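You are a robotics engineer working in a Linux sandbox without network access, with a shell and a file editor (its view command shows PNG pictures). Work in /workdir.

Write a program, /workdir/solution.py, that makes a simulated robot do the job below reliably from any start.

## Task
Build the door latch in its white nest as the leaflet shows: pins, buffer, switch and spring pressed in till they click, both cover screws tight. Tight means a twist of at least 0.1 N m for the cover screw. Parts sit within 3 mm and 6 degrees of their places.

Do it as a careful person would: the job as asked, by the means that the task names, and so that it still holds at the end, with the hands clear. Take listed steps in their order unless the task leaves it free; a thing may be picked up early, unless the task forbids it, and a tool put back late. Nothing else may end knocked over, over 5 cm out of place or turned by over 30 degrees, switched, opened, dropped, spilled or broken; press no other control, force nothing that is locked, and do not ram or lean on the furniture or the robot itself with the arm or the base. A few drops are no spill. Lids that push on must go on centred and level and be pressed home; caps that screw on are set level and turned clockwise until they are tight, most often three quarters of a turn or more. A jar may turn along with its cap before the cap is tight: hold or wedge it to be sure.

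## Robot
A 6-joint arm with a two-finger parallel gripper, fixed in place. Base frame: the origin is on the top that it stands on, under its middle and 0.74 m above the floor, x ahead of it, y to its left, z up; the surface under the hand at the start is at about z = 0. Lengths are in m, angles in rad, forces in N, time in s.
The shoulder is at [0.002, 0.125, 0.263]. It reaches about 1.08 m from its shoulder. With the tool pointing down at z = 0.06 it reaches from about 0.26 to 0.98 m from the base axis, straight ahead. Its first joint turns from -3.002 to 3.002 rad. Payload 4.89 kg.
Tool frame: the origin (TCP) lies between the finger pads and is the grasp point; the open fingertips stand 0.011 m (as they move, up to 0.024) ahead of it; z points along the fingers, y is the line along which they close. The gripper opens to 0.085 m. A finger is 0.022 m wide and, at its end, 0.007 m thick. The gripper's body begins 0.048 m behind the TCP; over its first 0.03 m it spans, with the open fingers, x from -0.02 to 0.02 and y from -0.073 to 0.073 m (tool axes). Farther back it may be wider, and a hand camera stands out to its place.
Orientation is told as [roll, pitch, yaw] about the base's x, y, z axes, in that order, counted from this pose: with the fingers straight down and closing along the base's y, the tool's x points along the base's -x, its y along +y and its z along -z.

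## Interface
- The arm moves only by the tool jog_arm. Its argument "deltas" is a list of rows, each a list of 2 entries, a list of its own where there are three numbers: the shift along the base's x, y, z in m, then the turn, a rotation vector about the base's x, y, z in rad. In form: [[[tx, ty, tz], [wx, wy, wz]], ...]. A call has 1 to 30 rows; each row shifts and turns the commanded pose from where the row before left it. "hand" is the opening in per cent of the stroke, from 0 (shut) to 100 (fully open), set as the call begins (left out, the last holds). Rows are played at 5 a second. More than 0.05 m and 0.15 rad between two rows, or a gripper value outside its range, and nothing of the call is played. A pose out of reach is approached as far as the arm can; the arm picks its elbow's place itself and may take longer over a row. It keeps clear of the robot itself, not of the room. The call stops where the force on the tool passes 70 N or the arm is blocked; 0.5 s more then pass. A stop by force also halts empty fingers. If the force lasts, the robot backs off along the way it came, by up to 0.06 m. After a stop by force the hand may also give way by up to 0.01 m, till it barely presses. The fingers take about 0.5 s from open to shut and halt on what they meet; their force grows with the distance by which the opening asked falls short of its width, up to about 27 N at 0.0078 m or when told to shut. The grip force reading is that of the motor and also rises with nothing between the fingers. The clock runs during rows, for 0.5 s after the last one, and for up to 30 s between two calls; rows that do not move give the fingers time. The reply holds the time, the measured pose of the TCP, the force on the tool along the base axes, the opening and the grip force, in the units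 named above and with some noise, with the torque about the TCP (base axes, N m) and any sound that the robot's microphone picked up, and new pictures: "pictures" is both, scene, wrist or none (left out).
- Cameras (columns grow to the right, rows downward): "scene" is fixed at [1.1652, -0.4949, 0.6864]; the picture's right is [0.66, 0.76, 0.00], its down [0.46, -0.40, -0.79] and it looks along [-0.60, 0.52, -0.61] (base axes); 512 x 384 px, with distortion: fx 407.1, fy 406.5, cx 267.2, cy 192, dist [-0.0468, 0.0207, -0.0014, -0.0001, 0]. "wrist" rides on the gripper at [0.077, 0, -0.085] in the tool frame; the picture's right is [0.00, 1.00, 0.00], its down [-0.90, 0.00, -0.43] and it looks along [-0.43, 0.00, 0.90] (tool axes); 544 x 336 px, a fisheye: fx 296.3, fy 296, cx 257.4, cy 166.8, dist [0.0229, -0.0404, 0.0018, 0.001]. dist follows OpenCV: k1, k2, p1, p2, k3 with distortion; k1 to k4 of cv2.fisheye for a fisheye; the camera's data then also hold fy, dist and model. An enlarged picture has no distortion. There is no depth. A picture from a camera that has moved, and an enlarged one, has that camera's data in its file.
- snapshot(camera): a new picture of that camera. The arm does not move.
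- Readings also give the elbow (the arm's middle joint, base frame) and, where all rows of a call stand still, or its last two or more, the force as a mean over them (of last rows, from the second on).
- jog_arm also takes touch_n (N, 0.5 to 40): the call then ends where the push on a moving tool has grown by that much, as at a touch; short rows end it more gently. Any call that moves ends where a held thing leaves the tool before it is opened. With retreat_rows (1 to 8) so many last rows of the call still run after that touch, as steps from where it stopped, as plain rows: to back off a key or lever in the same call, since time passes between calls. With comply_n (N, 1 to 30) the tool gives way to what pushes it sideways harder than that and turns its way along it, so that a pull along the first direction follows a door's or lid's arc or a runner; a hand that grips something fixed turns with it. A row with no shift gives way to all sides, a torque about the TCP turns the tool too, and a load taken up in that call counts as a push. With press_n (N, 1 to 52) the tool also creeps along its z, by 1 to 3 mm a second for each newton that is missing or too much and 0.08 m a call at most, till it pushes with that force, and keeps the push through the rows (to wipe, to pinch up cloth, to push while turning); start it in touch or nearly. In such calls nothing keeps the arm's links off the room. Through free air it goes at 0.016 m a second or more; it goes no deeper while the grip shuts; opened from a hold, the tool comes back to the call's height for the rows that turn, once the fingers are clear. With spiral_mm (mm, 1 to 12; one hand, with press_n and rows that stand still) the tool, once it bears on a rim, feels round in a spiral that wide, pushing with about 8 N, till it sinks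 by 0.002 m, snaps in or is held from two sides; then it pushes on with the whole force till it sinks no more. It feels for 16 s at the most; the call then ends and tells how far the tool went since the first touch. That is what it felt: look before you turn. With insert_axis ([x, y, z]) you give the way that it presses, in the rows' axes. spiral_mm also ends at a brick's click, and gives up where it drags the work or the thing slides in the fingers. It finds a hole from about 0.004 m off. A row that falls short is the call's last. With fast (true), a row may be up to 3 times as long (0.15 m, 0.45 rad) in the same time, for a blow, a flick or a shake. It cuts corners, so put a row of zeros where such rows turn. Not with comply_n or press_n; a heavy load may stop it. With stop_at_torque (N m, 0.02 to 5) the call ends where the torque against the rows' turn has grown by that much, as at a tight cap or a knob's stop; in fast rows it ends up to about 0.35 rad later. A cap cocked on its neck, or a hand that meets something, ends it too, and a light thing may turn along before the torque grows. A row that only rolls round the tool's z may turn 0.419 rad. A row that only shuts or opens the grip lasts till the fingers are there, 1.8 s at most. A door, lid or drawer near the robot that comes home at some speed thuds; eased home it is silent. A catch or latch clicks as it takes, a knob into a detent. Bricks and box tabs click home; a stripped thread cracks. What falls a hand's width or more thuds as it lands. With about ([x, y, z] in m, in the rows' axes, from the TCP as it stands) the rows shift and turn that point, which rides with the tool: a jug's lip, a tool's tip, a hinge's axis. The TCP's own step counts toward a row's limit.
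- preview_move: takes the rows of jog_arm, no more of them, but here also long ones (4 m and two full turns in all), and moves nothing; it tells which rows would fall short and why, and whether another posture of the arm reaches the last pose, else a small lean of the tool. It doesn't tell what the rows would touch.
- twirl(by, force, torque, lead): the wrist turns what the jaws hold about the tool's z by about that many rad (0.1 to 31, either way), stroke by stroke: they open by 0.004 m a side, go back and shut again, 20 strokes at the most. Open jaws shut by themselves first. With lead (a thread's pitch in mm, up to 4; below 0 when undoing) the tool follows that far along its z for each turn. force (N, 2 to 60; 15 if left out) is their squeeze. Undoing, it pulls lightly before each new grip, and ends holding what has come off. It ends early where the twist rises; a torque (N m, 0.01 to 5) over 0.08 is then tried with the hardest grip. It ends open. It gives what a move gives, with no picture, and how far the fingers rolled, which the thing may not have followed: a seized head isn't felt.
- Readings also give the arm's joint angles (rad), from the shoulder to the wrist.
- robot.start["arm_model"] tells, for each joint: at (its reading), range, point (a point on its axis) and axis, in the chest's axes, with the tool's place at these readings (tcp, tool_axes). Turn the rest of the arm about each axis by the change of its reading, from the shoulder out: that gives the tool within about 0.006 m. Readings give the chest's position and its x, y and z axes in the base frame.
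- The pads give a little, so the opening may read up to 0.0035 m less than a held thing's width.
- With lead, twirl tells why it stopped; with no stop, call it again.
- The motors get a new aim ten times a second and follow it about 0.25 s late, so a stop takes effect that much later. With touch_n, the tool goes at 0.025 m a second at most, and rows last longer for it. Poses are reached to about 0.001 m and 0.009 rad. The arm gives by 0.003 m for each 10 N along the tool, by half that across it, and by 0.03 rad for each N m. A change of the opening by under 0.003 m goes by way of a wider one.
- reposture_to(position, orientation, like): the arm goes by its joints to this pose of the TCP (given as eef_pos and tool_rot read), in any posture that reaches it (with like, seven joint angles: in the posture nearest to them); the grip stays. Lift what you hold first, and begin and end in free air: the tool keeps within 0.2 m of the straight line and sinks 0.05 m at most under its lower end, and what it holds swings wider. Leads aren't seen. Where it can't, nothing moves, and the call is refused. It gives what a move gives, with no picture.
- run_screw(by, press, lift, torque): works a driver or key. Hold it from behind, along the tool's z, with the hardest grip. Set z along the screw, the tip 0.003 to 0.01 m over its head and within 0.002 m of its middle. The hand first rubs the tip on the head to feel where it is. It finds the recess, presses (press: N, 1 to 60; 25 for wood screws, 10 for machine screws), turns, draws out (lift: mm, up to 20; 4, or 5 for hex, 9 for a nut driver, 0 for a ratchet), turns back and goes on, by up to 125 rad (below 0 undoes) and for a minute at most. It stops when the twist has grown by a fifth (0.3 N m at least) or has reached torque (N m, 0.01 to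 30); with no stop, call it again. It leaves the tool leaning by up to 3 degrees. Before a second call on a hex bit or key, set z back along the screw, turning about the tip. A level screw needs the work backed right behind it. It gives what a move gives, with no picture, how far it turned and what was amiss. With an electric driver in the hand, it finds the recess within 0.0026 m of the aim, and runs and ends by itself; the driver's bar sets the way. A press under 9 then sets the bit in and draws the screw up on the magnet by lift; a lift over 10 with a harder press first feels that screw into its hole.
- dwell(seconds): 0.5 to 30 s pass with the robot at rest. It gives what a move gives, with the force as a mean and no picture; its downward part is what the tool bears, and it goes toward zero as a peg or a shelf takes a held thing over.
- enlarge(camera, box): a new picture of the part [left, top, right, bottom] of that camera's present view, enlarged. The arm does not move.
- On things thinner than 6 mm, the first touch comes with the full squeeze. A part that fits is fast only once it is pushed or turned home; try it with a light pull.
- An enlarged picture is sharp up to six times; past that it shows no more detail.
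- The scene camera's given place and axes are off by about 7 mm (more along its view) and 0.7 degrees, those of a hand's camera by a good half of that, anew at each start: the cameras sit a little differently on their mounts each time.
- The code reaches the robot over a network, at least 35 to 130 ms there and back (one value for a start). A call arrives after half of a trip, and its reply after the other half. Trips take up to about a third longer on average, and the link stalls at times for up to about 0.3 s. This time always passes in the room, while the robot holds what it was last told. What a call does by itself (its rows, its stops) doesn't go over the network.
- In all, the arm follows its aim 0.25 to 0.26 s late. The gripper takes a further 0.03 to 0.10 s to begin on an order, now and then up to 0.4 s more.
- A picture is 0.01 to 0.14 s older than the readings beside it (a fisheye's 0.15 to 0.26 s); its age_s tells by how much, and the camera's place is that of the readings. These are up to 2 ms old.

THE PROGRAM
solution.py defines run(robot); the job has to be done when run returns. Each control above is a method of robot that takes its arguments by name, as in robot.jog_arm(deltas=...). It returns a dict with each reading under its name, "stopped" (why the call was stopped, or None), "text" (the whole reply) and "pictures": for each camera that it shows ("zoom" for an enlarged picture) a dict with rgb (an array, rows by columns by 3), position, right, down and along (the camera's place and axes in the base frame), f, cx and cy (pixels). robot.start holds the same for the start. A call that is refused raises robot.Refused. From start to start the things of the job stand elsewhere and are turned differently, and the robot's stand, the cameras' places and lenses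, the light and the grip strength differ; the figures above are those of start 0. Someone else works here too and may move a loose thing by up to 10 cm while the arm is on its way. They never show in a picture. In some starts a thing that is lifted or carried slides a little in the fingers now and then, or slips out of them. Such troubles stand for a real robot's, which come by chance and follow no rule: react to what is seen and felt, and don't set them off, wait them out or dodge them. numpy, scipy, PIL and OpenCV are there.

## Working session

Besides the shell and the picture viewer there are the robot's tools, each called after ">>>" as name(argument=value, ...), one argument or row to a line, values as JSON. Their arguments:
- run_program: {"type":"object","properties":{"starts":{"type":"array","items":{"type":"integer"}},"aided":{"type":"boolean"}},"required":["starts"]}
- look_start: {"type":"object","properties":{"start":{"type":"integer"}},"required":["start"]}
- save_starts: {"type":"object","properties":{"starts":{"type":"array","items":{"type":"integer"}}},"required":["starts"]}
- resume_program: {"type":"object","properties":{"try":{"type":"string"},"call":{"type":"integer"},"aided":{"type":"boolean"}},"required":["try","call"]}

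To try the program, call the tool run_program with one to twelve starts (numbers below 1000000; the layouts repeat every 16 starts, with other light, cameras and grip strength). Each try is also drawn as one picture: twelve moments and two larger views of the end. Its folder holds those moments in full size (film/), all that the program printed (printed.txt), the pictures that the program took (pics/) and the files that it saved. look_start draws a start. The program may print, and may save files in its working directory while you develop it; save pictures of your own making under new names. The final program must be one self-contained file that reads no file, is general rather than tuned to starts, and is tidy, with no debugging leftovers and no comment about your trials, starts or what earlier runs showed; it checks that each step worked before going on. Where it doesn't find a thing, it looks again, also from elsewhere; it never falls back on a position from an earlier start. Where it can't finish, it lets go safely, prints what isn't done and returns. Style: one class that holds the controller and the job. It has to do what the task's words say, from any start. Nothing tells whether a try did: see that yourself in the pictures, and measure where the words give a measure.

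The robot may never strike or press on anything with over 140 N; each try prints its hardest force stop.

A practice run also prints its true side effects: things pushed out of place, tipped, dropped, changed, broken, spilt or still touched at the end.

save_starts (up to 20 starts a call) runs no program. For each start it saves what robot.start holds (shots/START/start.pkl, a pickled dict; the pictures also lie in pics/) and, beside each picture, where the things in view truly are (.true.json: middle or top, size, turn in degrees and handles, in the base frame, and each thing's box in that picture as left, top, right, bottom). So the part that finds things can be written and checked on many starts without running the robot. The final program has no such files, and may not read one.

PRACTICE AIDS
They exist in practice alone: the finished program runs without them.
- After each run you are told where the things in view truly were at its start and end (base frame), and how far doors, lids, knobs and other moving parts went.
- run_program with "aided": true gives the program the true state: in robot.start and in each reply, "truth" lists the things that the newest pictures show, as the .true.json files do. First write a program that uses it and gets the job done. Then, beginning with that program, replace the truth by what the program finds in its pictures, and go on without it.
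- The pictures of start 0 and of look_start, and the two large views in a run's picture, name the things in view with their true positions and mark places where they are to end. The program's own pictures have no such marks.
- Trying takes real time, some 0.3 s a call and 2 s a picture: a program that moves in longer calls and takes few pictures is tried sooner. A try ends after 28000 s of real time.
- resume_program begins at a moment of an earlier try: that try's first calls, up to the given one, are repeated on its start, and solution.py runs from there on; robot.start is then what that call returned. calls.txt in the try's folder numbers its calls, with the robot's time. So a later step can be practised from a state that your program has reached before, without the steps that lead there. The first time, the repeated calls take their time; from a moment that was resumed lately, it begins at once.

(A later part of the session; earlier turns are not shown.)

>>> run_program(
  starts=[25,29,24,20,23,31,30,27],
  aided=true,
)

```text
start 25: the program ran to its end; ended at 687 s after 299 calls; force stops 0; side effects: none; picture: runs/036_start25/film.png
truly, at the start (base frame, m): latch frame middle [0.487, 0.103, 0.012], turned -91.0 degrees; latch claw middle [0.146, 0.217, 0.008], turned -167.0 degrees; latch pawl middle [0.367, 0.187, 0.008], turned 71.0 degrees; release lever middle [0.439, 0.42, 0.01], turned -88.0 degrees; latch cover middle [0.371, 0.3, 0.009], turned -88.0 degrees; pivot pin middle [0.571, 0.179, 0.015], turned -85.0 degrees; pivot pin middle [0.692, 0.042, 0.015], turned 165.0 degrees; rubber buffer middle [0.604, 0.216, 0.009], turned 76.0 degrees; micro switch middle [0.524, 0.396, 0.008], turned 56.0 degrees; pawl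 spring middle [0.617, 0.271, 0.006], turned -180.0 degrees; cover screw middle [0.659, 0.369, 0.008], turned 110.0 degrees; cover screw middle [0.758, 0.145, 0.008], turned -119.0 degrees; leaflet middle [0.512, 0.6, 0.133], turned 2.0 degrees; electric cross screwdriver middle [0.74, 0.388, 0.159], turned -8.0 degrees; way bar (green end pushed in: it drives in; red: o middle [0.74, 0.383, 0.108], slid to 0.005 (shut -0.005, open 0.005)
truly, at the end (base frame, m): latch frame middle [0.5, 0.27, 0.032], turned 0.0 degrees; latch claw middle [0.146, 0.217, 0.008], turned -167.0 degrees; latch pawl middle [0.367, 0.187, 0.008], turned 71.0 degrees; release lever middle [0.439, 0.42, 0.01], turned -88.0 degrees; latch cover middle [0.371, 0.3, 0.009], turned -88.0 degrees; pivot pin middle [0.528, 0.28, 0.035], turned -68.0 degrees; pivot pin middle [0.474, 0.262, 0.035], turned 150.0 degrees; rubber buffer middle [0.5, 0.287, 0.029], turned -6.0 degrees; micro switch middle [0.472, 0.29, 0.029], turned 0.0 degrees; pawl spring middle [0.482, 0.188, 0.007], turned -129.0 degrees; cover screw middle [0.659, 0.369, 0.008], turned 110.0 degrees; cover screw middle [0.758, 0.145, 0.008], turned -119.0 degrees; electric cross screwdriver middle [0.74, 0.388, 0.159], turned -8.0 degrees; way bar (green end pushed in: it drives in; red: o middle [0.74, 0.383, 0.108], slid to 0.005 (shut -0.005, open 0.005); electric cross screwdriver shaft middle [0.74, 0.389, 0.055], turned to -0.0 degrees (shut 0.0, open 360.0); tool block middle [0.741, 0.389, 0.035], turned -8.0 degrees
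truly, parts that move: way bar (green end pushed in: it drives in; red: o slides from -5 (shut) to 5 (open) mm: 5 at the start, 5 to 5 on the way, 5 at the end; electric cross screwdriver shaft turns from 0 (shut) to 360 (open) degrees: -0 at the start, -0 to -0 on the way, -0 at the end
Stopped, as no spring was found. Not done: setting in the spring, setting in the claw, setting in the pawl, setting in the lever, setting in the cover, setting in the screw, setting in the screw, tightening the screws, clearing away.

start 29: the program ran to its end; ended at 974 s after 486 calls; force stops 0; side effects: none; picture: runs/036_start29/film.png
truly, at the start (base frame, m): latch frame middle [0.594, 0.112, 0.012], turned 18.0 degrees; latch claw middle [0.364, 0.337, 0.008], turned -15.0 degrees; latch pawl middle [0.274, 0.287, 0.008], turned -35.0 degrees; release lever middle [0.257, 0.434, 0.01], turned 68.0 degrees; latch cover middle [0.412, 0.05, 0.009], turned -33.0 degrees; pivot pin middle [0.439, 0.352, 0.015], turned 146.0 degrees; pivot pin middle [0.53, 0.405, 0.015], turned 26.0 degrees; rubber buffer middle [0.518, 0.363, 0.009], turned -15.0 degrees; micro switch middle [0.921, 0.139, 0.008], turned 60.0 degrees; pawl spring middle [0.661, 0.258, 0.006], turned -90.0 degrees; cover screw middle [0.591, 0.436, 0.008], turned 161.0 degrees; electric cross screwdriver middle [0.751, 0.333, 0.159], turned -11.0 degrees; way bar (green end pushed in: it drives in; red: o middle [0.75, 0.328, 0.108], slid to 0.005 (shut -0.005, open 0.005); electric cross screwdriver shaft middle [0.751, 0.333, 0.055], turned to -0.0 degrees (shut 0.0, open 360.0); tool block middle [0.751, 0.334, 0.035], turned -11.0 degrees
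truly, at the end (base frame, m): latch frame middle [0.55, 0.27, 0.032], turned 0.0 degrees; latch claw middle [0.537, 0.261, 0.034], turned 0.0 degrees; latch pawl middle [0.573, 0.263, 0.034], turned -2.0 degrees; release lever middle [0.599, 0.269, 0.046], turned -2.0 degrees; latch cover middle [0.55, 0.279, 0.052], turned 0.0 degrees; pivot pin middle [0.524, 0.262, 0.035], turned 87.0 degrees; pawl spring middle [0.593, 0.256, 0.028], turned 0.0 degrees; cover screw middle [0.602, 0.298, 0.042], turned -37.0 degrees; cover screw middle [0.498, 0.298, 0.042], turned -87.0 degrees; electric cross screwdriver middle [0.753, 0.334, 0.159], turned -11.0 degrees; way bar (green end pushed in: it drives in; red: o middle [0.751, 0.329, 0.109], slid to 0.005 (shut -0.005, open 0.005); electric cross screwdriver shaft middle [0.752, 0.333, 0.055], turned to 0.0 degrees (shut 0.0, open 360.0); tool block middle [0.751, 0.333, 0.035], turned -11.0 degrees; leaflet middle [0.624, 0.62, 0.133], turned -3.0 degrees
truly, parts that move: way bar (green end pushed in: it drives in; red: o slides from -5 (shut) to 5 (open) mm: 5 at the start, 5 to 5 on the way, 5 at the end; electric cross screwdriver shaft turns from 0 (shut) to 360 (open) degrees: -0 at the start, -0 to -0 on the way, 0 at the end
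The latch is built and both screws are tight.

start 24: the program ran to its end; ended at 926 s after 251 calls; force stops 0; side effects: none; picture: runs/036_start24/film.png
truly, at the start (base frame, m): latch frame middle [0.349, -0.62, 0.012], turned 105.0 degrees; latch claw middle [0.161, -0.954, 0.008], turned 105.0 degrees; latch pawl middle [0.213, -0.801, 0.008], turned 175.0 degrees; release lever middle [0.311, -0.836, 0.01], turned 11.0 degrees; latch cover middle [0.137, -0.496, 0.009], turned 42.0 degrees; pivot pin middle [0.413, -0.466, 0.015], turned 10.0 degrees; pivot pin middle [0.367, -0.389, 0.015], turned -6.0 degrees; rubber buffer middle [0.187, -0.357, 0.009], turned -160.0 degrees; micro switch middle [0.455, -0.526, 0.008], turned -12.0 degrees; pawl spring middle [0.345, -0.495, 0.007], turned -155.0 degrees; cover screw middle [0.298, -0.229, 0.008], turned -15.0 degrees; cover screw middle [0.383, -0.499, 0.008], turned -35.0 degrees; electric cross screwdriver middle [0.081, -0.318, 0.159], turned 68.0 degrees; way bar (green end pushed in: it drives in; red: o middle [0.085, -0.32, 0.109], slid to 0.005 (shut -0.005, open 0.005); electric cross screwdriver shaft middle [0.08, -0.318, 0.055], turned to -0.0 degrees (shut 0.0, open 360.0); tool block middle [0.08, -0.318, 0.035], turned 68.0 degrees
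truly, at the end (base frame, m): latch frame middle [0.19, -0.597, 0.032], turned 67.0 degrees; latch claw middle [0.161, -0.954, 0.008], turned 105.0 degrees; latch pawl middle [0.213, -0.801, 0.008], turned 175.0 degrees; release lever middle [0.311, -0.836, 0.01], turned 11.0 degrees; latch cover middle [0.137, -0.496, 0.009], turned 42.0 degrees; pivot pin middle [0.413, -0.466, 0.015], turned 10.0 degrees; pivot pin middle [0.367, -0.389, 0.015], turned -6.0 degrees; rubber buffer middle [0.187, -0.357, 0.009], turned -160.0 degrees; micro switch middle [0.455, -0.526, 0.008], turned -12.0 degrees; pawl spring middle [0.345, -0.495, 0.007], turned -155.0 degrees; cover screw middle [0.298, -0.229, 0.008], turned -15.0 degrees; cover screw middle [0.383, -0.499, 0.008], turned -35.0 degrees; electric cross screwdriver middle [0.081, -0.318, 0.159], turned 68.0 degrees; way bar (green end pushed in: it drives in; red: o middle [0.085, -0.32, 0.109], slid to 0.005 (shut -0.005, open 0.005); electric cross screwdriver shaft middle [0.08, -0.318, 0.055], turned to -0.0 degrees (shut 0.0, open 360.0); tool block middle [0.08, -0.318, 0.035], turned 68.0 degrees
truly, parts that move: way bar (green end pushed in: it drives in; red: o slides from -5 (shut) to 5 (open) mm: 5 at the start, 5 to 5 on the way, 5 at the end; electric cross screwdriver shaft turns from 0 (shut) to 360 (open) degrees: -0 at the start, -0 to -0 on the way, -0 at the end
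Stopped, as no frame was found. Not done: setting in the frame, setting in the pin, setting in the pin, setting in the buffer, setting in the switch, setting in the spring, setting in the claw, setting in the pawl, setting in the lever, setting in the cover, setting in the screw, setting in the screw, tightening the screws, clearing away.

start 20: the program ran to its end; ended at 1178 s after 570 calls; force stops 0; side effects: dl driver power is still touched; picture: runs/036_start20/film.png
truly, at the start (base frame, m): latch frame middle [0.518, -0.095, 0.012], turned -51.0 degrees; latch claw middle [0.242, -0.088, 0.008], turned 0.0 degrees; latch pawl middle [0.453, 0.031, 0.008], turned 77.0 degrees; release lever middle [0.375, 0.151, 0.01], turned 168.0 degrees; latch cover middle [0.331, 0.041, 0.009], turned -77.0 degrees; pivot pin middle [0.616, -0.102, 0.015], turned 8.0 degrees; pivot pin middle [0.865, 0.121, 0.015], turned 40.0 degrees; rubber buffer middle [0.783, 0.094, 0.009], turned 110.0 degrees; micro switch middle [0.627, 0.198, 0.008], turned -44.0 degrees; pawl spring middle [0.721, -0.115, 0.007], turned 102.0 degrees; cover screw middle [0.742, 0.106, 0.008], turned -111.0 degrees; cover screw middle [0.946, 0.055, 0.008], turned 73.0 degrees
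truly, at the end (base frame, m): latch frame middle [0.6, 0.07, 0.032], turned 0.0 degrees; latch claw middle [0.587, 0.062, 0.034], turned 1.0 degrees; latch pawl middle [0.623, 0.063, 0.034], turned -1.0 degrees; release lever middle [0.649, 0.069, 0.046], turned -1.0 degrees; latch cover middle [0.6, 0.079, 0.052], turned 0.0 degrees; pivot pin middle [0.628, 0.08, 0.035], turned 37.0 degrees; pivot pin middle [0.574, 0.062, 0.035], turned 8.0 degrees; pawl spring middle [0.643, 0.056, 0.028], turned 0.0 degrees; cover screw middle [0.548, 0.098, 0.042], turned -3.0 degrees; electric cross screwdriver middle [0.386, -0.064, 0.29], turned -178.0 degrees; way bar (green end pushed in: it drives in; red: o middle [0.38, -0.059, 0.24], slid to 0.005 (shut -0.005, open 0.005); electric cross screwdriver shaft middle [0.373, -0.064, 0.187], turned to 0.1 degrees (shut 0.0, open 360.0)
truly, parts that move: way bar (green end pushed in: it drives in; red: o slides from -5 (shut) to 5 (open) mm: 5 at the start, 5 to 5 on the way, 5 at the end; electric cross screwdriver shaft turns from 0 (shut) to 360 (open) degrees: -0 at the start, -0 to 0.1 on the way, 0.1 at the end
Stopped, as the screwdriver's block was not found. Not done: tightening the screws, clearing away.

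start 23: the program ran to its end; ended at 1626 s after 744 calls; force stops 0; side effects: dl driver power is still touched; picture: runs/036_start23/film.png
truly, at the start (base frame, m): latch frame middle [0.341, 0.017, 0.012], turned 60.0 degrees; latch claw middle [0.319, 0.24, 0.008], turned -106.0 degrees; latch pawl middle [0.574, 0.233, 0.008], turned -81.0 degrees; release lever middle [0.407, 0.149, 0.01], turned -157.0 degrees; latch cover middle [0.723, 0.225, 0.009], turned -57.0 degrees; pivot pin middle [0.809, 0.202, 0.015], turned 161.0 degrees; pivot pin middle [0.668, -0.029, 0.015], turned 110.0 degrees; rubber buffer middle [0.751, -0.046, 0.009], turned 69.0 degrees; micro switch middle [0.522, 0.009, 0.008], turned -136.0 degrees; pawl spring middle [0.73, 0.098, 0.007], turned 114.0 degrees; cover screw middle [0.975, 0.156, 0.008], turned 172.0 degrees; cover screw middle [0.97, 0.11, 0.008], turned 177.0 degrees; leaflet middle [0.631, 0.447, 0.133], turned -4.0 degrees
truly, at the end (base frame, m): latch frame middle [0.6, 0.12, 0.032], turned 0.0 degrees; latch claw middle [0.587, 0.112, 0.034], turned 1.0 degrees; latch pawl middle [0.623, 0.113, 0.034], turned -2.0 degrees; release lever middle [0.649, 0.118, 0.046], turned -2.0 degrees; latch cover middle [0.6, 0.129, 0.052], turned 0.0 degrees; pivot pin middle [0.628, 0.13, 0.035], turned 162.0 degrees; pivot pin middle [0.574, 0.112, 0.035], turned 81.0 degrees; pawl spring middle [0.643, 0.106, 0.028], turned 0.0 degrees; cover screw middle [0.548, 0.148, 0.042], turned -131.0 degrees; cover screw middle [0.652, 0.148, 0.042], turned -53.0 degrees; electric cross screwdriver middle [0.39, -0.03, 0.292], turned 175.0 degrees; way bar (green end pushed in: it drives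 in; red: o middle [0.384, -0.025, 0.242], slid to 0.005 (shut -0.005, open 0.005); electric cross screwdriver shaft middle [0.376, -0.029, 0.189], turned to 0.0 degrees (shut 0.0, open 360.0)
truly, parts that move: way bar (green end pushed in: it drives in; red: o slides from -5 (shut) to 5 (open) mm: 5 at the start, 5 to 5 on the way, 5 at the end; electric cross screwdriver shaft turns from 0 (shut) to 360 (open) degrees: -0 at the start, -0 to -0 on the way, 0 at the end
Stopped, as the screwdriver's block was not found. Not done: tightening the screws, clearing away.

start 31: the program ran to its end; ended at 982 s after 503 calls; force stops 0; side effects: none; picture: runs/036_start31/film.png
truly, at the start (base frame, m): latch frame middle [0.581, 0.052, 0.012], turned -119.0 degrees; latch claw middle [0.443, 0.251, 0.008], turned 133.0 degrees; latch pawl middle [0.461, 0.338, 0.008], turned -150.0 degrees; release lever middle [0.568, 0.395, 0.01], turned 78.0 degrees; latch cover middle [0.291, 0.374, 0.009], turned -141.0 degrees; pivot pin middle [0.775, 0.385, 0.015], turned 90.0 degrees; pivot pin middle [0.75, 0.298, 0.015], turned -62.0 degrees; rubber buffer middle [0.817, 0.343, 0.009], turned 28.0 degrees; micro switch middle [0.685, 0.084, 0.008], turned 174.0 degrees; pawl spring middle [0.976, 0.328, 0.007], turned -42.0 degrees; cover screw middle [0.725, 0.185, 0.008], turned -163.0 degrees; cover screw middle [0.873, 0.313, 0.008], turned -23.0 degrees
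truly, at the end (base frame, m): latch frame middle [0.6, 0.27, 0.032], turned 0.0 degrees; latch claw middle [0.587, 0.262, 0.034], turned 1.0 degrees; latch pawl middle [0.623, 0.263, 0.034], turned -2.0 degrees; release lever middle [0.648, 0.268, 0.046], turned -2.0 degrees; latch cover middle [0.6, 0.279, 0.052], turned -1.0 degrees; pawl spring middle [0.643, 0.256, 0.028], turned 0.0 degrees; electric cross screwdriver middle [0.873, 0.418, 0.159], turned -11.0 degrees; way bar (green end pushed in: it drives in; red: o middle [0.872, 0.412, 0.109], slid to 0.005 (shut -0.005, open 0.005); electric cross screwdriver shaft middle [0.873, 0.416, 0.055], turned to 0.1 degrees (shut 0.0, open 360.0); tool block middle [0.873, 0.416, 0.035], turned -12.0 degrees; leaflet middle [0.535, 0.581, 0.133], turned 0.0 degrees
truly, parts that move: way bar (green end pushed in: it drives in; red: o slides from -5 (shut) to 5 (open) mm: 5 at the start, 5 to 5 on the way, 5 at the end; electric cross screwdriver shaft turns from 0 (shut) to 360 (open) degrees: -0 at the start, -0 to 0.1 on the way, 0.1 at the end
The latch is built and both screws are tight.

start 30: the program ran to its end; ended at 1121 s after 561 calls; force stops 1, the hardest at 70 N; side effects: none; picture: runs/036_start30/film.png
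truly, at the start (base frame, m): latch frame middle [0.554, 0.039, 0.012], turned 23.0 degrees; latch claw middle [0.24, 0.251, 0.008], turned 56.0 degrees; latch pawl middle [0.371, 0.451, 0.008], turned -51.0 degrees; release lever middle [0.656, 0.316, 0.01], turned 0.0 degrees; latch cover middle [0.435, 0.3, 0.009], turned 116.0 degrees; pivot pin middle [0.869, 0.118, 0.015], turned -74.0 degrees; pivot pin middle [0.838, 0.328, 0.015], turned -148.0 degrees; rubber buffer middle [0.736, 0.093, 0.009], turned 167.0 degrees; micro switch middle [0.789, 0.292, 0.008], turned 45.0 degrees; pawl spring middle [0.697, 0.104, 0.007], turned -144.0 degrees; cover screw middle [0.732, 0.329, 0.008], turned 33.0 degrees; cover screw middle [0.67, 0.134, 0.008], turned 169.0 degrees
truly, at the end (base frame, m): latch frame middle [0.6, 0.22, 0.032], turned 0.0 degrees; latch claw middle [0.587, 0.211, 0.034], turned -1.0 degrees; latch pawl middle [0.623, 0.213, 0.034], turned -2.0 degrees; release lever middle [0.649, 0.219, 0.046], turned -1.0 degrees; latch cover middle [0.6, 0.229, 0.052], turned 0.0 degrees; pawl spring middle [0.643, 0.206, 0.028], turned 1.0 degrees; cover screw middle [0.548, 0.248, 0.042], turned -44.0 degrees; electric cross screwdriver shaft middle [0.328, 0.225, 0.021], turned to 0.0 degrees (shut 0.0, open 360.0); way bar (green end pushed in: it drives in; red: o middle [0.309, 0.275, 0.021], slid to 0.005 (shut -0.005, open 0.005); electric cross screwdriver middle [0.3, 0.325, 0.021], turned -87.0 degrees
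truly, parts that move: way bar (green end pushed in: it drives in; red: o slides from -5 (shut) to 5 (open) mm: 5 at the start, 5 to 5 on the way, 5 at the end; electric cross screwdriver shaft turns from 0 (shut) to 360 (open) degrees: -0 at the start, -0 to -0 on the way, 0 at the end
Stopped, as the screwdriver's block was not found. Not done: tightening the screws, clearing away.

start 27: the program ran to its end; ended at 479 s after 192 calls; force stops 0; side effects: none; picture: runs/036_start27/film.png
truly, at the start (base frame, m): latch frame middle [0.473, -0.793, 0.012], turned 37.0 degrees; latch claw middle [0.348, -0.749, 0.008], turned 19.0 degrees; latch pawl middle [0.347, -0.861, 0.008], turned 48.0 degrees; release lever middle [0.195, -0.74, 0.01], turned 27.0 degrees; latch cover middle [0.111, -0.674, 0.009], turned 38.0 degrees; pivot pin middle [0.248, -0.369, 0.015], turned -140.0 degrees; pivot pin middle [0.463, -0.663, 0.015], turned 27.0 degrees; rubber buffer middle [0.293, -0.529, 0.009], turned -177.0 degrees; micro switch middle [0.157, -0.358, 0.008], turned 45.0 degrees; pawl spring middle [0.111, -0.564, 0.007], turned -96.0 degrees
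truly, at the end (base frame, m): latch frame middle [0.426, -0.835, 0.012], turned 33.0 degrees; latch claw middle [0.348, -0.749, 0.008], turned 19.0 degrees; latch pawl middle [0.347, -0.861, 0.008], turned 48.0 degrees; release lever middle [0.195, -0.74, 0.01], turned 27.0 degrees; latch cover middle [0.111, -0.674, 0.009], turned 38.0 degrees; pivot pin middle [0.248, -0.369, 0.015], turned -140.0 degrees; pivot pin middle [0.463, -0.663, 0.015], turned 27.0 degrees; rubber buffer middle [0.293, -0.529, 0.009], turned -177.0 degrees; micro switch middle [0.157, -0.358, 0.008], turned 45.0 degrees; pawl spring middle [0.111, -0.564, 0.007], turned -96.0 degrees; cover screw middle [0.147, -0.549, 0.008], turned -150.0 degrees
truly, parts that move: electric cross screwdriver shaft turns from 0 (shut) to 360 (open) degrees: -0 at the start, -0 to -0 on the way, -0 at the end
Stopped, as the frame would not go in. Not done: setting in the frame, setting in the pin, setting in the pin, setting in the buffer, setting in the switch, setting in the spring, setting in the claw, setting in the pawl, setting in the lever, setting in the cover, setting in the screw, setting in the screw, tightening the screws, clearing away.
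```

```bash
cd /workdir; ls; ls src tmp; wc -l src/*.py; ls -d */ | tail -30
```

```text
__pycache__
build.py
mk.sh
pics
runs
shots
solution.py
src
start0
tmp
src:
ctrl.py
dev.py
geom.py
parts.py
vision.py
x_a.py
x_all.py
x_b.py
x_c.py
x_d.py
x_e.py
x_f.py
x_g.py
x_h.py
x_survey.py

tmp:
a.png
b.png
base.py
c.txt
c0.pkl
c1cam.pkl
c1eef.pkl
c2cam.pkl
c2eef.pkl
cal0.py
cal1.pkl
cal1.py
cal2.py
chk.py
col.py
det.pkl
det.py
det2.py
dev.py
dv.py
e.txt
ed.py
fit0.py
fit1.py
fit2.py
fk.py
fx.pkl
fx.py
fx2.py
l1.png
l2.png
l3.png
lint.py
lst.py
m0.png
m1.png
m2.png
mont.py
nests.pkl
o.png
o1.py
o1.txt
o2.py
o2.txt
off.py
p0.png
p1.png
p2.png
p3.png
prof
rep.py
resume.py
sc0.py
sc1.py
shapes0.py
src_bak1
src_bak2
src_bak3
st.py
t1.py
t2.py
t3.py
t4.py
t5.py
t_cov.py
t_plan.py
tile.py
tr.sh
v1.py
v2.py
v3.py
world0.pkl
world1.pkl
world10.pkl
world13.pkl
world14.pkl
world2.pkl
world3.pkl
world4.pkl
world5.pkl
world6.pkl
world8.pkl
world9.pkl
  1064 src/ctrl.py
    93 src/dev.py
   264 src/geom.py
   206 src/parts.py
   294 src/vision.py
     9 src/x_a.py
    10 src/x_all.py
    23 src/x_b.py
    40 src/x_c.py
    16 src/x_d.py
    25 src/x_e.py
    17 src/x_f.py
    30 src/x_g.py
    23 src/x_h.py
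    34 src/x_survey.py
  2148 total
__pycache__/
pics/
runs/
shots/
src/
start0/
tmp/
```

```bash
cd /workdir; sed -n 1,420p src/ctrl.py
```

```text
from parts import *

STILL, DOWN = [[0, 0, 0], [0, 0, 0]], [0, 0, -1]
ON_TABLE, LEANING = (3, 3, 0.05, 1e-4, 1e-4, 0.1), (4, 4, 4, 0.25, 0.25, 0.15)
WHOLE_TABLE = [(x * side, 125 * side - 15) for side in (1, -1) for x in (-330, -110, 110, 330)]
TIGHT = 0.22
LOW_THINGS = 58
MARGINS = {"leaflet": 9, "tool": 6, "stand": 5, "tray": 1.5, "nest": 0.8}


class Unfinished(Exception):
    """A step that could not be done."""


class Slipped(Exception):
    """The fingers have lost what they held."""


class LatchBuilder:
    """Drives the arm and builds the latch."""

    def __init__(self, robot):
        self.robot = robot
        self.shapes = kit_shapes()
        self.rests = {kind: resting_poses(self.shapes[kind]) for kind in GRIPS}
        self.clicked, self.lost, self.failures = False, None, []
        self.note(robot.start)
        self.measure_arm(robot.start)
        self.hand_picture = make_view(robot.start["pictures"]["wrist"])
        self.given_mount = inv(self.tool) @ self.hand_picture.cam
        self.mount = self.given_mount.copy()
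        self.opening = STROKE
        self.grey = None
        self.fixed = {"stand": self.thing("stand", np.eye(4))}
        self.loose, self.built, self.held = [], [], None

    def thing(self, kind, where, agreement=1.0):
        return Bag(kind=kind, shape=self.shapes[kind], where=where, agreement=agreement, sure=False)

    # ----- readings and kinematics -----

    def note(self, reply):
        """Takes the readings of a reply over."""
        self.reply = reply
        self.tool = pose(np.array(reply["eef_pos"]) * 1000)
        self.tool[:3, :3] = Rotation.from_euler("xyz", reply["tool_rot"]).as_matrix() @ FINGERS_DOWN[:3, :3]
        self.force = np.array(reply["ft_force"], float)
        self.width = reply["width"] * 1000
        self.clicked |= any(sound in reply.get("heard", "") for sound in ("snap", "click"))
        return reply

    def measure_arm(self, start):
        """The lengths of the arm's links, from its model."""
        model = start["arm_model"]
        points = np.array(model["point"]) * 1000 + np.array(start["chest position"]) * 1000
        tcp = (np.array(model["tcp"]) + start["chest position"]) * 1000
        side, out, down = np.array(model["axis"][1]), -np.array(model["axis"][5]), np.array(model["axis"][6])

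        def across(v):
            return np.linalg.norm(v - (v @ side) * side)

        self.arm = Bag(foot=points[0], offset=(points[6] - points[0]) @ side, upper=across(points[3] - points[1]),
                       fore=across(points[4] - points[3]), wrist=(points[6] - points[4]) @ out,
                       hand=(tcp - points[4]) @ down)

    def posture(self, tool):
        """The arm, elbow up, with its tool at this pose; None where it does not reach.

        `reach` and `play` tell in mm how far the elbow and the other joints are from their limits;
        `links` are the arm's pieces as (end, end, radius)."""
        arm = self.arm
        wrist = tool[:3, 3] - arm.hand * tool[:3, 2]
        radius = np.linalg.norm((wrist - arm.foot)[:2])
        if radius < arm.offset + 20:
            return None
        swing = heading(wrist - arm.foot) - np.arcsin(arm.offset / radius)
        out, side = np.array([np.cos(swing), np.sin(swing), 0]), np.array([-np.sin(swing), np.cos(swing), 0])
        link = unit(np.cross(tool[:3, 2], side))
        knuckle = wrist - arm.wrist * link
        r, h = (knuckle - arm.foot) @ out, knuckle[2] - arm.foot[2]
        span = np.hypot(r, h)
        if not (r > 0 and 100 < span < arm.upper + arm.fore):
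            return None
        rise = np.arctan2(h, r) + np.arccos((arm.upper ** 2 + span ** 2 - arm.fore ** 2) / (2 * arm.upper * span))
        upper, shift = arm.upper * (np.cos(rise) * out + np.sin(rise) * UP), arm.offset * side
        roll = np.arctan2(np.cross(-link, tool[:3, 0]) @ tool[:3, 2], -link @ tool[:3, 0])
        links = ((wrist, knuckle, 58), (knuckle, knuckle - shift, 58), (knuckle - shift, arm.foot + upper, 72),
                 (arm.foot + shift + upper, arm.foot + shift + 0.4 * upper, 72))
        reach = min(span - 160, arm.upper + arm.fore - 3 - span, upper @ out + 115)
        play = 60 * min(3.03 - abs(roll), 0.98 - abs(tool[:3, 2] @ side), abs(wrap(swing - POLE_HEADING)) - 0.6)
        return Bag(roll=roll, span=span, links=links, reach=reach, play=play)

    # ----- keeping clear -----

    def obstacles(self, without=None, near=None):
        """Points (x, y, z, margin) on all known things: many of them near a place, and fewer all over."""
        clouds = []
        for thing in [*self.fixed.values(), *self.built, *self.loose]:
            if thing is not without:
                cloud = apply(thing.where, thing.shape.cloud)
                clouds.append(np.column_stack([cloud, np.full(len(cloud), MARGINS.get(thing.kind, 0.0))]))
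        points = np.vstack(clouds)
        rough = points[(points[:, 2] > LOW_THINGS) | (np.arange(len(points)) % 7 == 0)]
        fine = rough if near is None else points[np.linalg.norm(points[:, :2] - near[:2], axis=1) < 60]
        return Bag(fine=fine, rough=rough[rough[:, 2] > 8], tall=rough[rough[:, 2] > LOW_THINGS][::3])

    def clearance(self, tool, boxes, obstacles, least=-99.0, reserve=5.0):
        """How far the hand and arm stay from the table and the obstacles; it stops looking below `least`."""
        arm = self.posture(tool)
        if arm is None or min(arm.reach, arm.play) < reserve:
            return -99.0
        up = tool[2, :3]
        gap = min(tool[2, 3] + np.minimum(up * low, up * high)[[0, 2]].sum() - abs(up[1]) * high[1] + 1 - 2 * margin
                  for low, high, margin in boxes)
        for points, group in ((obstacles.fine, boxes[:2]), (obstacles.rough, boxes[2:])):
            if gap < least:
                return gap
            local = points.copy()
            local[:, :3] = (points[:, :3] - tool[:3, 3]) @ tool[:3, :3]
            local[:, 1] = np.abs(local[:, 1])
            local = local[(local[:, 1] < 100) & (np.abs(local[:, 0]) < 130)]
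            gap = min([gap] + [box_gap(local, low, high) - margin for low, high, margin in group])
        if gap < least:
            return gap
        return min([gap] + [min(line_gap(obstacles.tall, a, b), min(a[2], b[2]) - LOW_THINGS) - radius
                            for a, b, radius in arm.links])

    def hazard(self, tool, boxes, obstacles):
        """What speaks against a pose of the tool; infinite where it is out of reach or touches something."""
        gap = self.clearance(tool, boxes, obstacles, 0.4)
        if gap < 0.4:
            return np.inf
        arm = self.posture(tool)
        return (4 * np.exp(-gap / 1.2) + 3 * angle_between(tool[:3, 2], -UP) + 0.1 * abs(arm.roll)
                + 2 * max(abs(arm.roll) - 2.5, 0) + max(arm.span - 785, 185 - arm.span, 0) / 20)

    # ----- moving -----

    def jog(self, goals, settle=0, **options):
        """Plays a list of tool poses, each within one row's limits of the one before; False if it was stopped."""
        rows, last = [], self.tool
        for goal in goals:
            rows.append([((goal[:3, 3] - last[:3, 3]) / 1000).tolist(), rotvec(goal @ inv(last)).tolist()])
            last = goal
        rows += [STILL] * settle
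        for first in range(0, len(rows), 30):
            self.note(self.robot.jog_arm(deltas=rows[first:first + 30], hand=self.opening / STROKE * 100, **options))
            if self.held and self.width < 1.5:
                under = self.tool @ self.held.where
                self.held, self.lost = None, flat(*under[:2, 3], self.floors(under[:3, 3])[0], heading(under[:3, 0]))
                raise Slipped
            if self.reply["stopped"] or "out of reach" in self.reply["text"]:
                return False
        return True

    @staticmethod
    def line(start, goal, step=48.0):
        """Poses along the straight way from start to goal."""
        shift, turn = goal[:3, 3] - start[:3, 3], rotvec(goal @ inv(start))
        count = int(np.ceil(max(np.linalg.norm(shift) / step, np.linalg.norm(turn) / 0.145, 1)))
        return [shifted(turned(start, turn * k / count, start[:3, 3]), shift * k / count) for k in range(1, count + 1)]

    def arc(self, start, goal):
        """Poses from start to goal that swing round the robot's foot and keep the wrist within its range."""
        foot = self.arm.foot * (1, 1, 0)
        ends = []
        for tool in (start, goal):
            state = self.posture(tool)
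            roll = state.roll if state else self.reply["joint angles"][-1]
            azimuth = heading(tool[:3, 3] - foot)
            local = flat(0, 0, 0, -azimuth) @ shifted(tool, -foot) @ flat(0, 0, 0, -roll)
            ends.append((azimuth, roll, local))
        (a0, r0, l0), (a1, r1, l1) = ends
        shift, turn = l1[:3, 3] - l0[:3, 3], rotvec(l1 @ inv(l0))
        for count in itertools.count(max(1, int(abs(r1 - r0 - a1 + a0) / 0.2))):
            goals = [shifted(flat(0, 0, 0, a0 + (a1 - a0) * s) @ shifted(turned(l0, turn * s, l0[:3, 3]), shift * s)
                             @ flat(0, 0, 0, r0 + (r1 - r0) * s), foot) for s in np.linspace(0, 1, count + 1)]
            if all(len(self.line(a, b)) == 1 for a, b in zip(goals, goals[1:])):
                return goals[1:]

    def raised(self, tool, height):
        """The pose lifted to at least this height, and drawn into the arm's reach."""
        tool = shifted(tool, (0, 0, max(height - tool[2, 3], 0)))
        outward = (tool[:3, 3] - self.arm.foot) * (1, 1, 0)
        step = unit(outward) * (10 if np.linalg.norm(outward) < 450 else -10)
        for _ in range(25):
            arm = self.posture(tool)
            if arm and arm.reach > 4:
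                break
            tool = shifted(tool, step)
        return tool

    def boxes(self):
        """The boxes round the hand as it is, and round what it holds."""
        if not self.held:
            return hand_boxes(min(self.opening, self.width), max(self.opening, self.width))
        corners = apply(self.held.where, self.held.shape.hull)
        corners[:, 1] = np.abs(corners[:, 1])
        return hand_boxes(self.width, self.width) + [(corners.min(0) * (1, 0, 1), corners.max(0), 0)]

    def route(self, goal):
        """The lowest way to a pose that keeps clear of everything; None if there is none."""
        obstacles, boxes = self.obstacles(), self.boxes()
        wanted = np.clip(min(self.clearance(end, boxes, obstacles, reserve=0) for end in (self.tool, goal)) - 1, 0.3, 14)
        for height in (0, 80, 100, 150, 220, 290, 360):
            first, last = self.raised(self.tool, height), self.raised(goal, height)
            path = self.line(self.tool, first) + [first] + self.arc(first, last) + [last] + self.line(last, goal)
            if all(self.clearance(between, boxes, obstacles, wanted, 0) >= wanted
                   for a, b in zip([self.tool] + path, path) for between in self.line(a, b, 20)):
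                return path
        return None

    def travel(self, goal):
        """Goes to a pose through free air; False if there is no way, or if it was stopped and has gone back."""
        start, path = self.tool, self.route(goal)
        if path and not self.jog(path, settle=2):
            path = [start] + path
            last = int(np.argmin([remoteness(self.tool, passed) for passed in path]))
            back = path[:max(last, 1)][::-1]
            self.jog(self.line(self.tool, back[0]) + back[1:], settle=2)
            return False
        return bool(path)

    def move(self, goal, tolerance=0.7):
        """Goes straight to a pose till the fingertips, or what they hold, are within the tolerance on each axis."""
        point = self.held.where[:3, 3] if self.held else (0, 0, tip_reach(self.opening))
        for _ in range(14):
            error = np.abs(apply(goal, point) - apply(self.tool, point))
            if np.all(error < tolerance) and np.linalg.norm(rotvec(goal @ inv(self.tool))) < 0.02:
                break
            if not self.jog(self.line(self.tool, goal, 5), 2, touch_n=6):
                return False
        return True

    def feel(self, goal, force, step=2.5):
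        """Goes gently towards a pose till it meets a force; True if it met none."""
        return self.jog(self.line(self.tool, goal, step), 2, touch_n=force)

    def press(self, force, rows=5, **options):
        self.jog([], rows, press_n=force, insert_axis=DOWN, **options)

    def rise(self, height=40):
        self.jog(self.line(self.tool, self.raised(shifted(self.tool, height * UP), 0), 12), settle=2)

    def set_opening(self, opening):
        self.opening = float(np.clip(opening, 0, STROKE))
        self.jog([], settle=3)

    # ----- looking -----

    def look(self, points, margin=8.0):
        """An enlarged picture of the hand camera that holds these points."""
        self.hand_picture.cam = self.tool @ self.mount
        uv = project(self.hand_picture, np.array(points))
        pad = margin * pixels_per_mm(self.hand_picture, np.mean(points, 0))
        h, w = self.hand_picture.rgb.shape[:2]
        half = np.clip(np.ptp(uv, axis=0).max() / 2 + pad, 40, h / 2 - 1)
        centre = np.clip((uv.min(0) + uv.max(0)) / 2, half, (w - 1 - half, h - 1 - half))
        box = np.round(np.r_[centre - half, centre + half]).astype(int).tolist()
        view = make_view(self.robot.enlarge(camera="wrist", box=box)["pictures"]["zoom"])
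        view.tool = view.cam @ inv(self.given_mount)
        view.tool[:3, 3] = self.tool[:3, 3]
        view.cam = view.tool @ self.mount
        view.tone = None if self.grey is None else tones(view, self.grey)
        opening = self.held.width if self.held else self.width
        view.screens = [(self.shapes["finger"], view.tool @ flat(0, 0, 0, side) @ flat(0, opening / 2, tip_reach(opening))
                         @ LEAFLET_UP) for side in (0, np.pi)]
        return view

    def aim(self, target, distance, azimuth, tilt, rise=0.1, aside=0.0):
        """The tool's pose from which the camera sees a point `tilt` off the vertical, `rise` above its middle."""
        along = self.mount[:3, 2]
        squint = np.arctan2(-along[0], along[2]) - rise
        tool = flat(0, 0, 0, azimuth) @ pose(turn=(0, squint - tilt, 0)) @ FINGERS_DOWN
        ray = np.array([np.cos(azimuth) * np.sin(tilt), np.sin(azimuth) * np.sin(tilt), -np.cos(tilt)])
        return shifted(tool, np.asarray(target) - distance * ray - apply(tool, self.mount[:3, 3]) + aside * tool[:3, 1])

    def go_to_see(self, target, distance, tilts=(0.35, 0.1, 0.6, 0.85), azimuth=None, avoid=(), **aiming):
        """Brings the camera to where it has a free view of a point, from another side than the views to avoid."""
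        obstacles, boxes = self.obstacles(), self.boxes()
        outward = heading(target - self.arm.foot)
        options = []
        for rank, tilt in enumerate(tilts):
            for side in outward + np.radians(np.arange(-180, 180, 20)):
                tool = self.aim(target, distance, side, tilt, **aiming)
                eye = apply(tool, self.mount[:3, 3])
                if self.clearance(tool, boxes, obstacles, 15) < 15:
                    continue
                arm = self.posture(tool)
                cost = rank + max(arm.span - 770, 260 - arm.span, 0) / 30 + 0.3 * abs(arm.roll)
                cost += 0 if azimuth is None else 2 * abs(wrap(side - azimuth))
                cost += 5 * sum(max(0.55 - angle_between(eye - target, view.cam[:3, 3] - target), 0) * 4 for view in avoid)
                cost += 10 * (line_gap(obstacles.rough, eye, target + 45 * unit(eye - target)) < 10)
                options.append((cost, tool))
        return any(self.travel(tool) for _, tool in sorted(options, key=lambda option: option[0])[:6])

    # ----- finding the fixed things -----

    def maps(self, views, hue):
        return [(view, likeness(tones(view, table_colour([view]) if view.tool is None else self.grey), hue))
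                for view in views]

    def find_nest(self):
        """Finds the nest in the scene camera's picture, and then from above."""
        scene = make_view(self.robot.start["pictures"]["scene"])
        for _ in range(3):
            rough = locate(self.maps([scene], None), patch(70, 47, NEST_TOP), rim(98, 75, NEST_TOP), self.arm.foot,
                           1100, 8, np.radians(np.arange(0, 180, 7.5)))[1][:3, 3]
            self.jog(self.line(self.tool, self.raised(self.tool, 340)))
            if self.go_to_see(rough, 440, (0.05, 0.25, 0.45), rise=0.2):
                view = self.look([rough], 130)
                found = [fit(self.shapes["nest"], where, [view], (3, 3, 8, 1e-4, 1e-4, 0.1), (4, 3, 2, 1.5, 1))
                         for _, where in match(self.shapes["nest"], spun(np.eye(4), 120), [view], rough, 70, 1.5)[:6]]
                best = max(found, key=lambda item: item.agreement)
                if best.agreement > 0.5:
                    self.fixed["nest"] = self.thing("nest", shifted(best.where, (0, 0, -best.where[2, 3])))
                    return scene, view
            scene = make_view(self.robot.snapshot(camera="scene")["pictures"]["scene"])
        raise Unfinished("the nest was not found")

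    def overview(self, spots):
        """Pictures from high above of these places in the nest's frame."""
        views = []
        for spot in spots:
            centre = apply(self.fixed["nest"].where, (*spot, 0))
            if np.linalg.norm((centre - self.arm.foot)[:2]) > 110 and self.go_to_see(
                    centre, 450, (0.05, 0.2, 0.35, 0.5, 0.65), rise=0.2):
                views.append(self.look([centre], 160))
        return views

    def find_furniture(self, views):
        """Finds the leaflet, the tray and the screwdriver in its block, all of which the arm must spare."""
        nest, close = self.fixed["nest"].where, [view for view in views if view.tool is not None]

        def sheet(half, foot):
            return np.array([(x, z * 135 / 265 - 96.5, z) for z in range(40, 250, 40) for x in (-half, half)]
                            + [(x, foot * 135 / 265 - 96.5, max(foot, 0)) for x in np.linspace(-half, half, 14)])

        found = {}
        paper = [(view, cv2.morphologyEx(white, cv2.MORPH_CLOSE, np.ones((int(view.f[0] / 15),) * 2, np.uint8)))
                 for view, white in self.maps(views, None)]
        score, where = locate(paper, sheet(203, 8), sheet(222, -24), nest[:3, 3], 600, 5, np.radians(np.arange(0, 360, 2)))
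        found["leaflet"] = score, [where @ LEAFLET_UP]
        score, where = locate(self.maps(close, HUES["tray"]), patch(78, 38, TRAY_TOP), rim(92, 52, TRAY_TOP),
                              nest[:3, 3], 500, 4, np.radians(np.arange(0, 180, 5)))
        found["tray"] = score, [where, where @ flat(0, 0, 0, np.pi)]
        score, where = locate(self.maps(views, HUES["tool"]), np.vstack([patch(15, 15, z) for z in (130, 170, 210)]),
                              rim(34, 34, 170), nest[:3, 3], 600, 5, [0])
        where = locate(self.maps(close, HUES["block"]), rim(46, 29, 69), rim(62, 44, 70), where[:3, 3], 25, 2.5,
                       np.radians(np.arange(0, 180, 4)))[1]
        found["tool"] = score, [where]
        for kind, (score, poses) in found.items():
            if score > 0.2:
                fits = [fit(self.shapes[kind], where, close, (9, 9, 1e-3, 1e-5, 1e-5, 0.06), (12, 8, 6, 4, 3, 2, 1.5))
                        for where in poses]
                self.fixed[kind] = self.thing(kind, max(fits, key=lambda item: item.agreement).where)

    def calibrate(self, views):
        """Looks at the nest from several sides and works out its pose and how the camera really sits."""
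        nest = self.fixed["nest"]
        centre = apply(nest.where, (0, 0, NEST_TOP))
        outward, close = heading(centre - self.arm.foot), []
        for azimuth, aside, tilt in ((-1.5, 0, 0.35), (0, 95, 0.3), (0, -95, 0.3), (1.5, 0, 0.55)):
            if self.go_to_see(centre, 230, (tilt, 0.15), outward + azimuth, aside=aside):
                close.append(self.look(apply(nest.where, rim(78, 55, NEST_TOP)), 6))
        best, dice = None, np.random.default_rng(0)
        for attempt in range(24):
            guess = self.given_mount @ pose(dice.normal(0, 5, 3) * (attempt > 1))
            found = fit_with_camera(nest.shape, nest.where @ flat(0, 0, 0, np.pi * attempt), views + close, guess,
                                    self.given_mount, (30, 30, 0.2, 1e-5, 1e-5, 0.3))
            best = max(best or found, found, key=lambda item: item.agreement)
            if attempt > 2 and attempt % 2 and best.agreement > 0.8:
                break
        if len(close) < 3 or best.agreement < 0.6:
            raise Unfinished("the nest was not seen well enough")
        nest.where, self.mount = best.where, best.mount
        for view in views + close:
            self.remount(view)

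    def remount(self, view):
        view.cam = view.tool @ self.mount

    # ----- finding the parts -----

    def mask(self, view, things):
        """Takes the pixels of these things, and of the fingers, out of a picture's free part."""
        taken = [silhouette(view, shape, where, 3) for shape, where in view.screens]
        for thing in things:
            if thing.kind in ("nest", "tray") or thing.kind == "frame" and any(thing is t for t in self.built):
                taken.append(drawn_edges(view, thing.shape, thing.where, 3.5))
            else:
                taken.append(silhouette(view, thing.shape, thing.where, 3 + MARGINS.get(thing.kind, 0)))
        view.free = 1 - np.any(taken, 0).astype(np.float32)

    def floors(self, centre, reach=5):
        """The heights of the surfaces that a thing near this point may lie on."""
        points = plan_grid(pose(centre), reach, reach, reach / 2).reshape(-1, 3)
        levels = np.zeros(len(points))
        for thing in [*self.fixed.values(), *self.built]:
            if thing.kind not in ("leaflet", "stand"):
                levels = np.maximum(levels, thing.where[2, 3] + top_of(thing.shape, apply(inv(thing.where), points)))
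        heights, counts = np.unique(levels.round(1), return_counts=True)
        return heights[counts > 2] if counts.max() > 2 else heights[:1]

    def colour_share(self, kind, views, where):
        """How well the colour at a pose suits a kind of part."""
        shares = []
        for view in views:
            tone = view.tone[silhouette(view, self.shapes[kind], where, 0)][None]
            if tone.size:
                if kind in HUES:
                    shares.append(min(3 * likeness(tone, HUES[kind]).mean(), 1))
                else:
                    grey = np.interp(np.linalg.norm(tone[..., 1:], axis=2), (0.12, 0.22), (1, 0))
                    shade = {"buffer": (1, 0), "claw": (1, 0.7), "pin": (0.6, 1), "screw": (0.6, 1)}.get(kind, (1, 1))
                    shares.append((grey * np.interp(tone[..., 0], (-0.7, -0.4), shade)).mean())
        return np.mean(shares) if shares else 0.0

    def best_fit(self, kind, poses, views, slack=ON_TABLE):
        """The best of the fits that begin at these poses, as a thing."""
```

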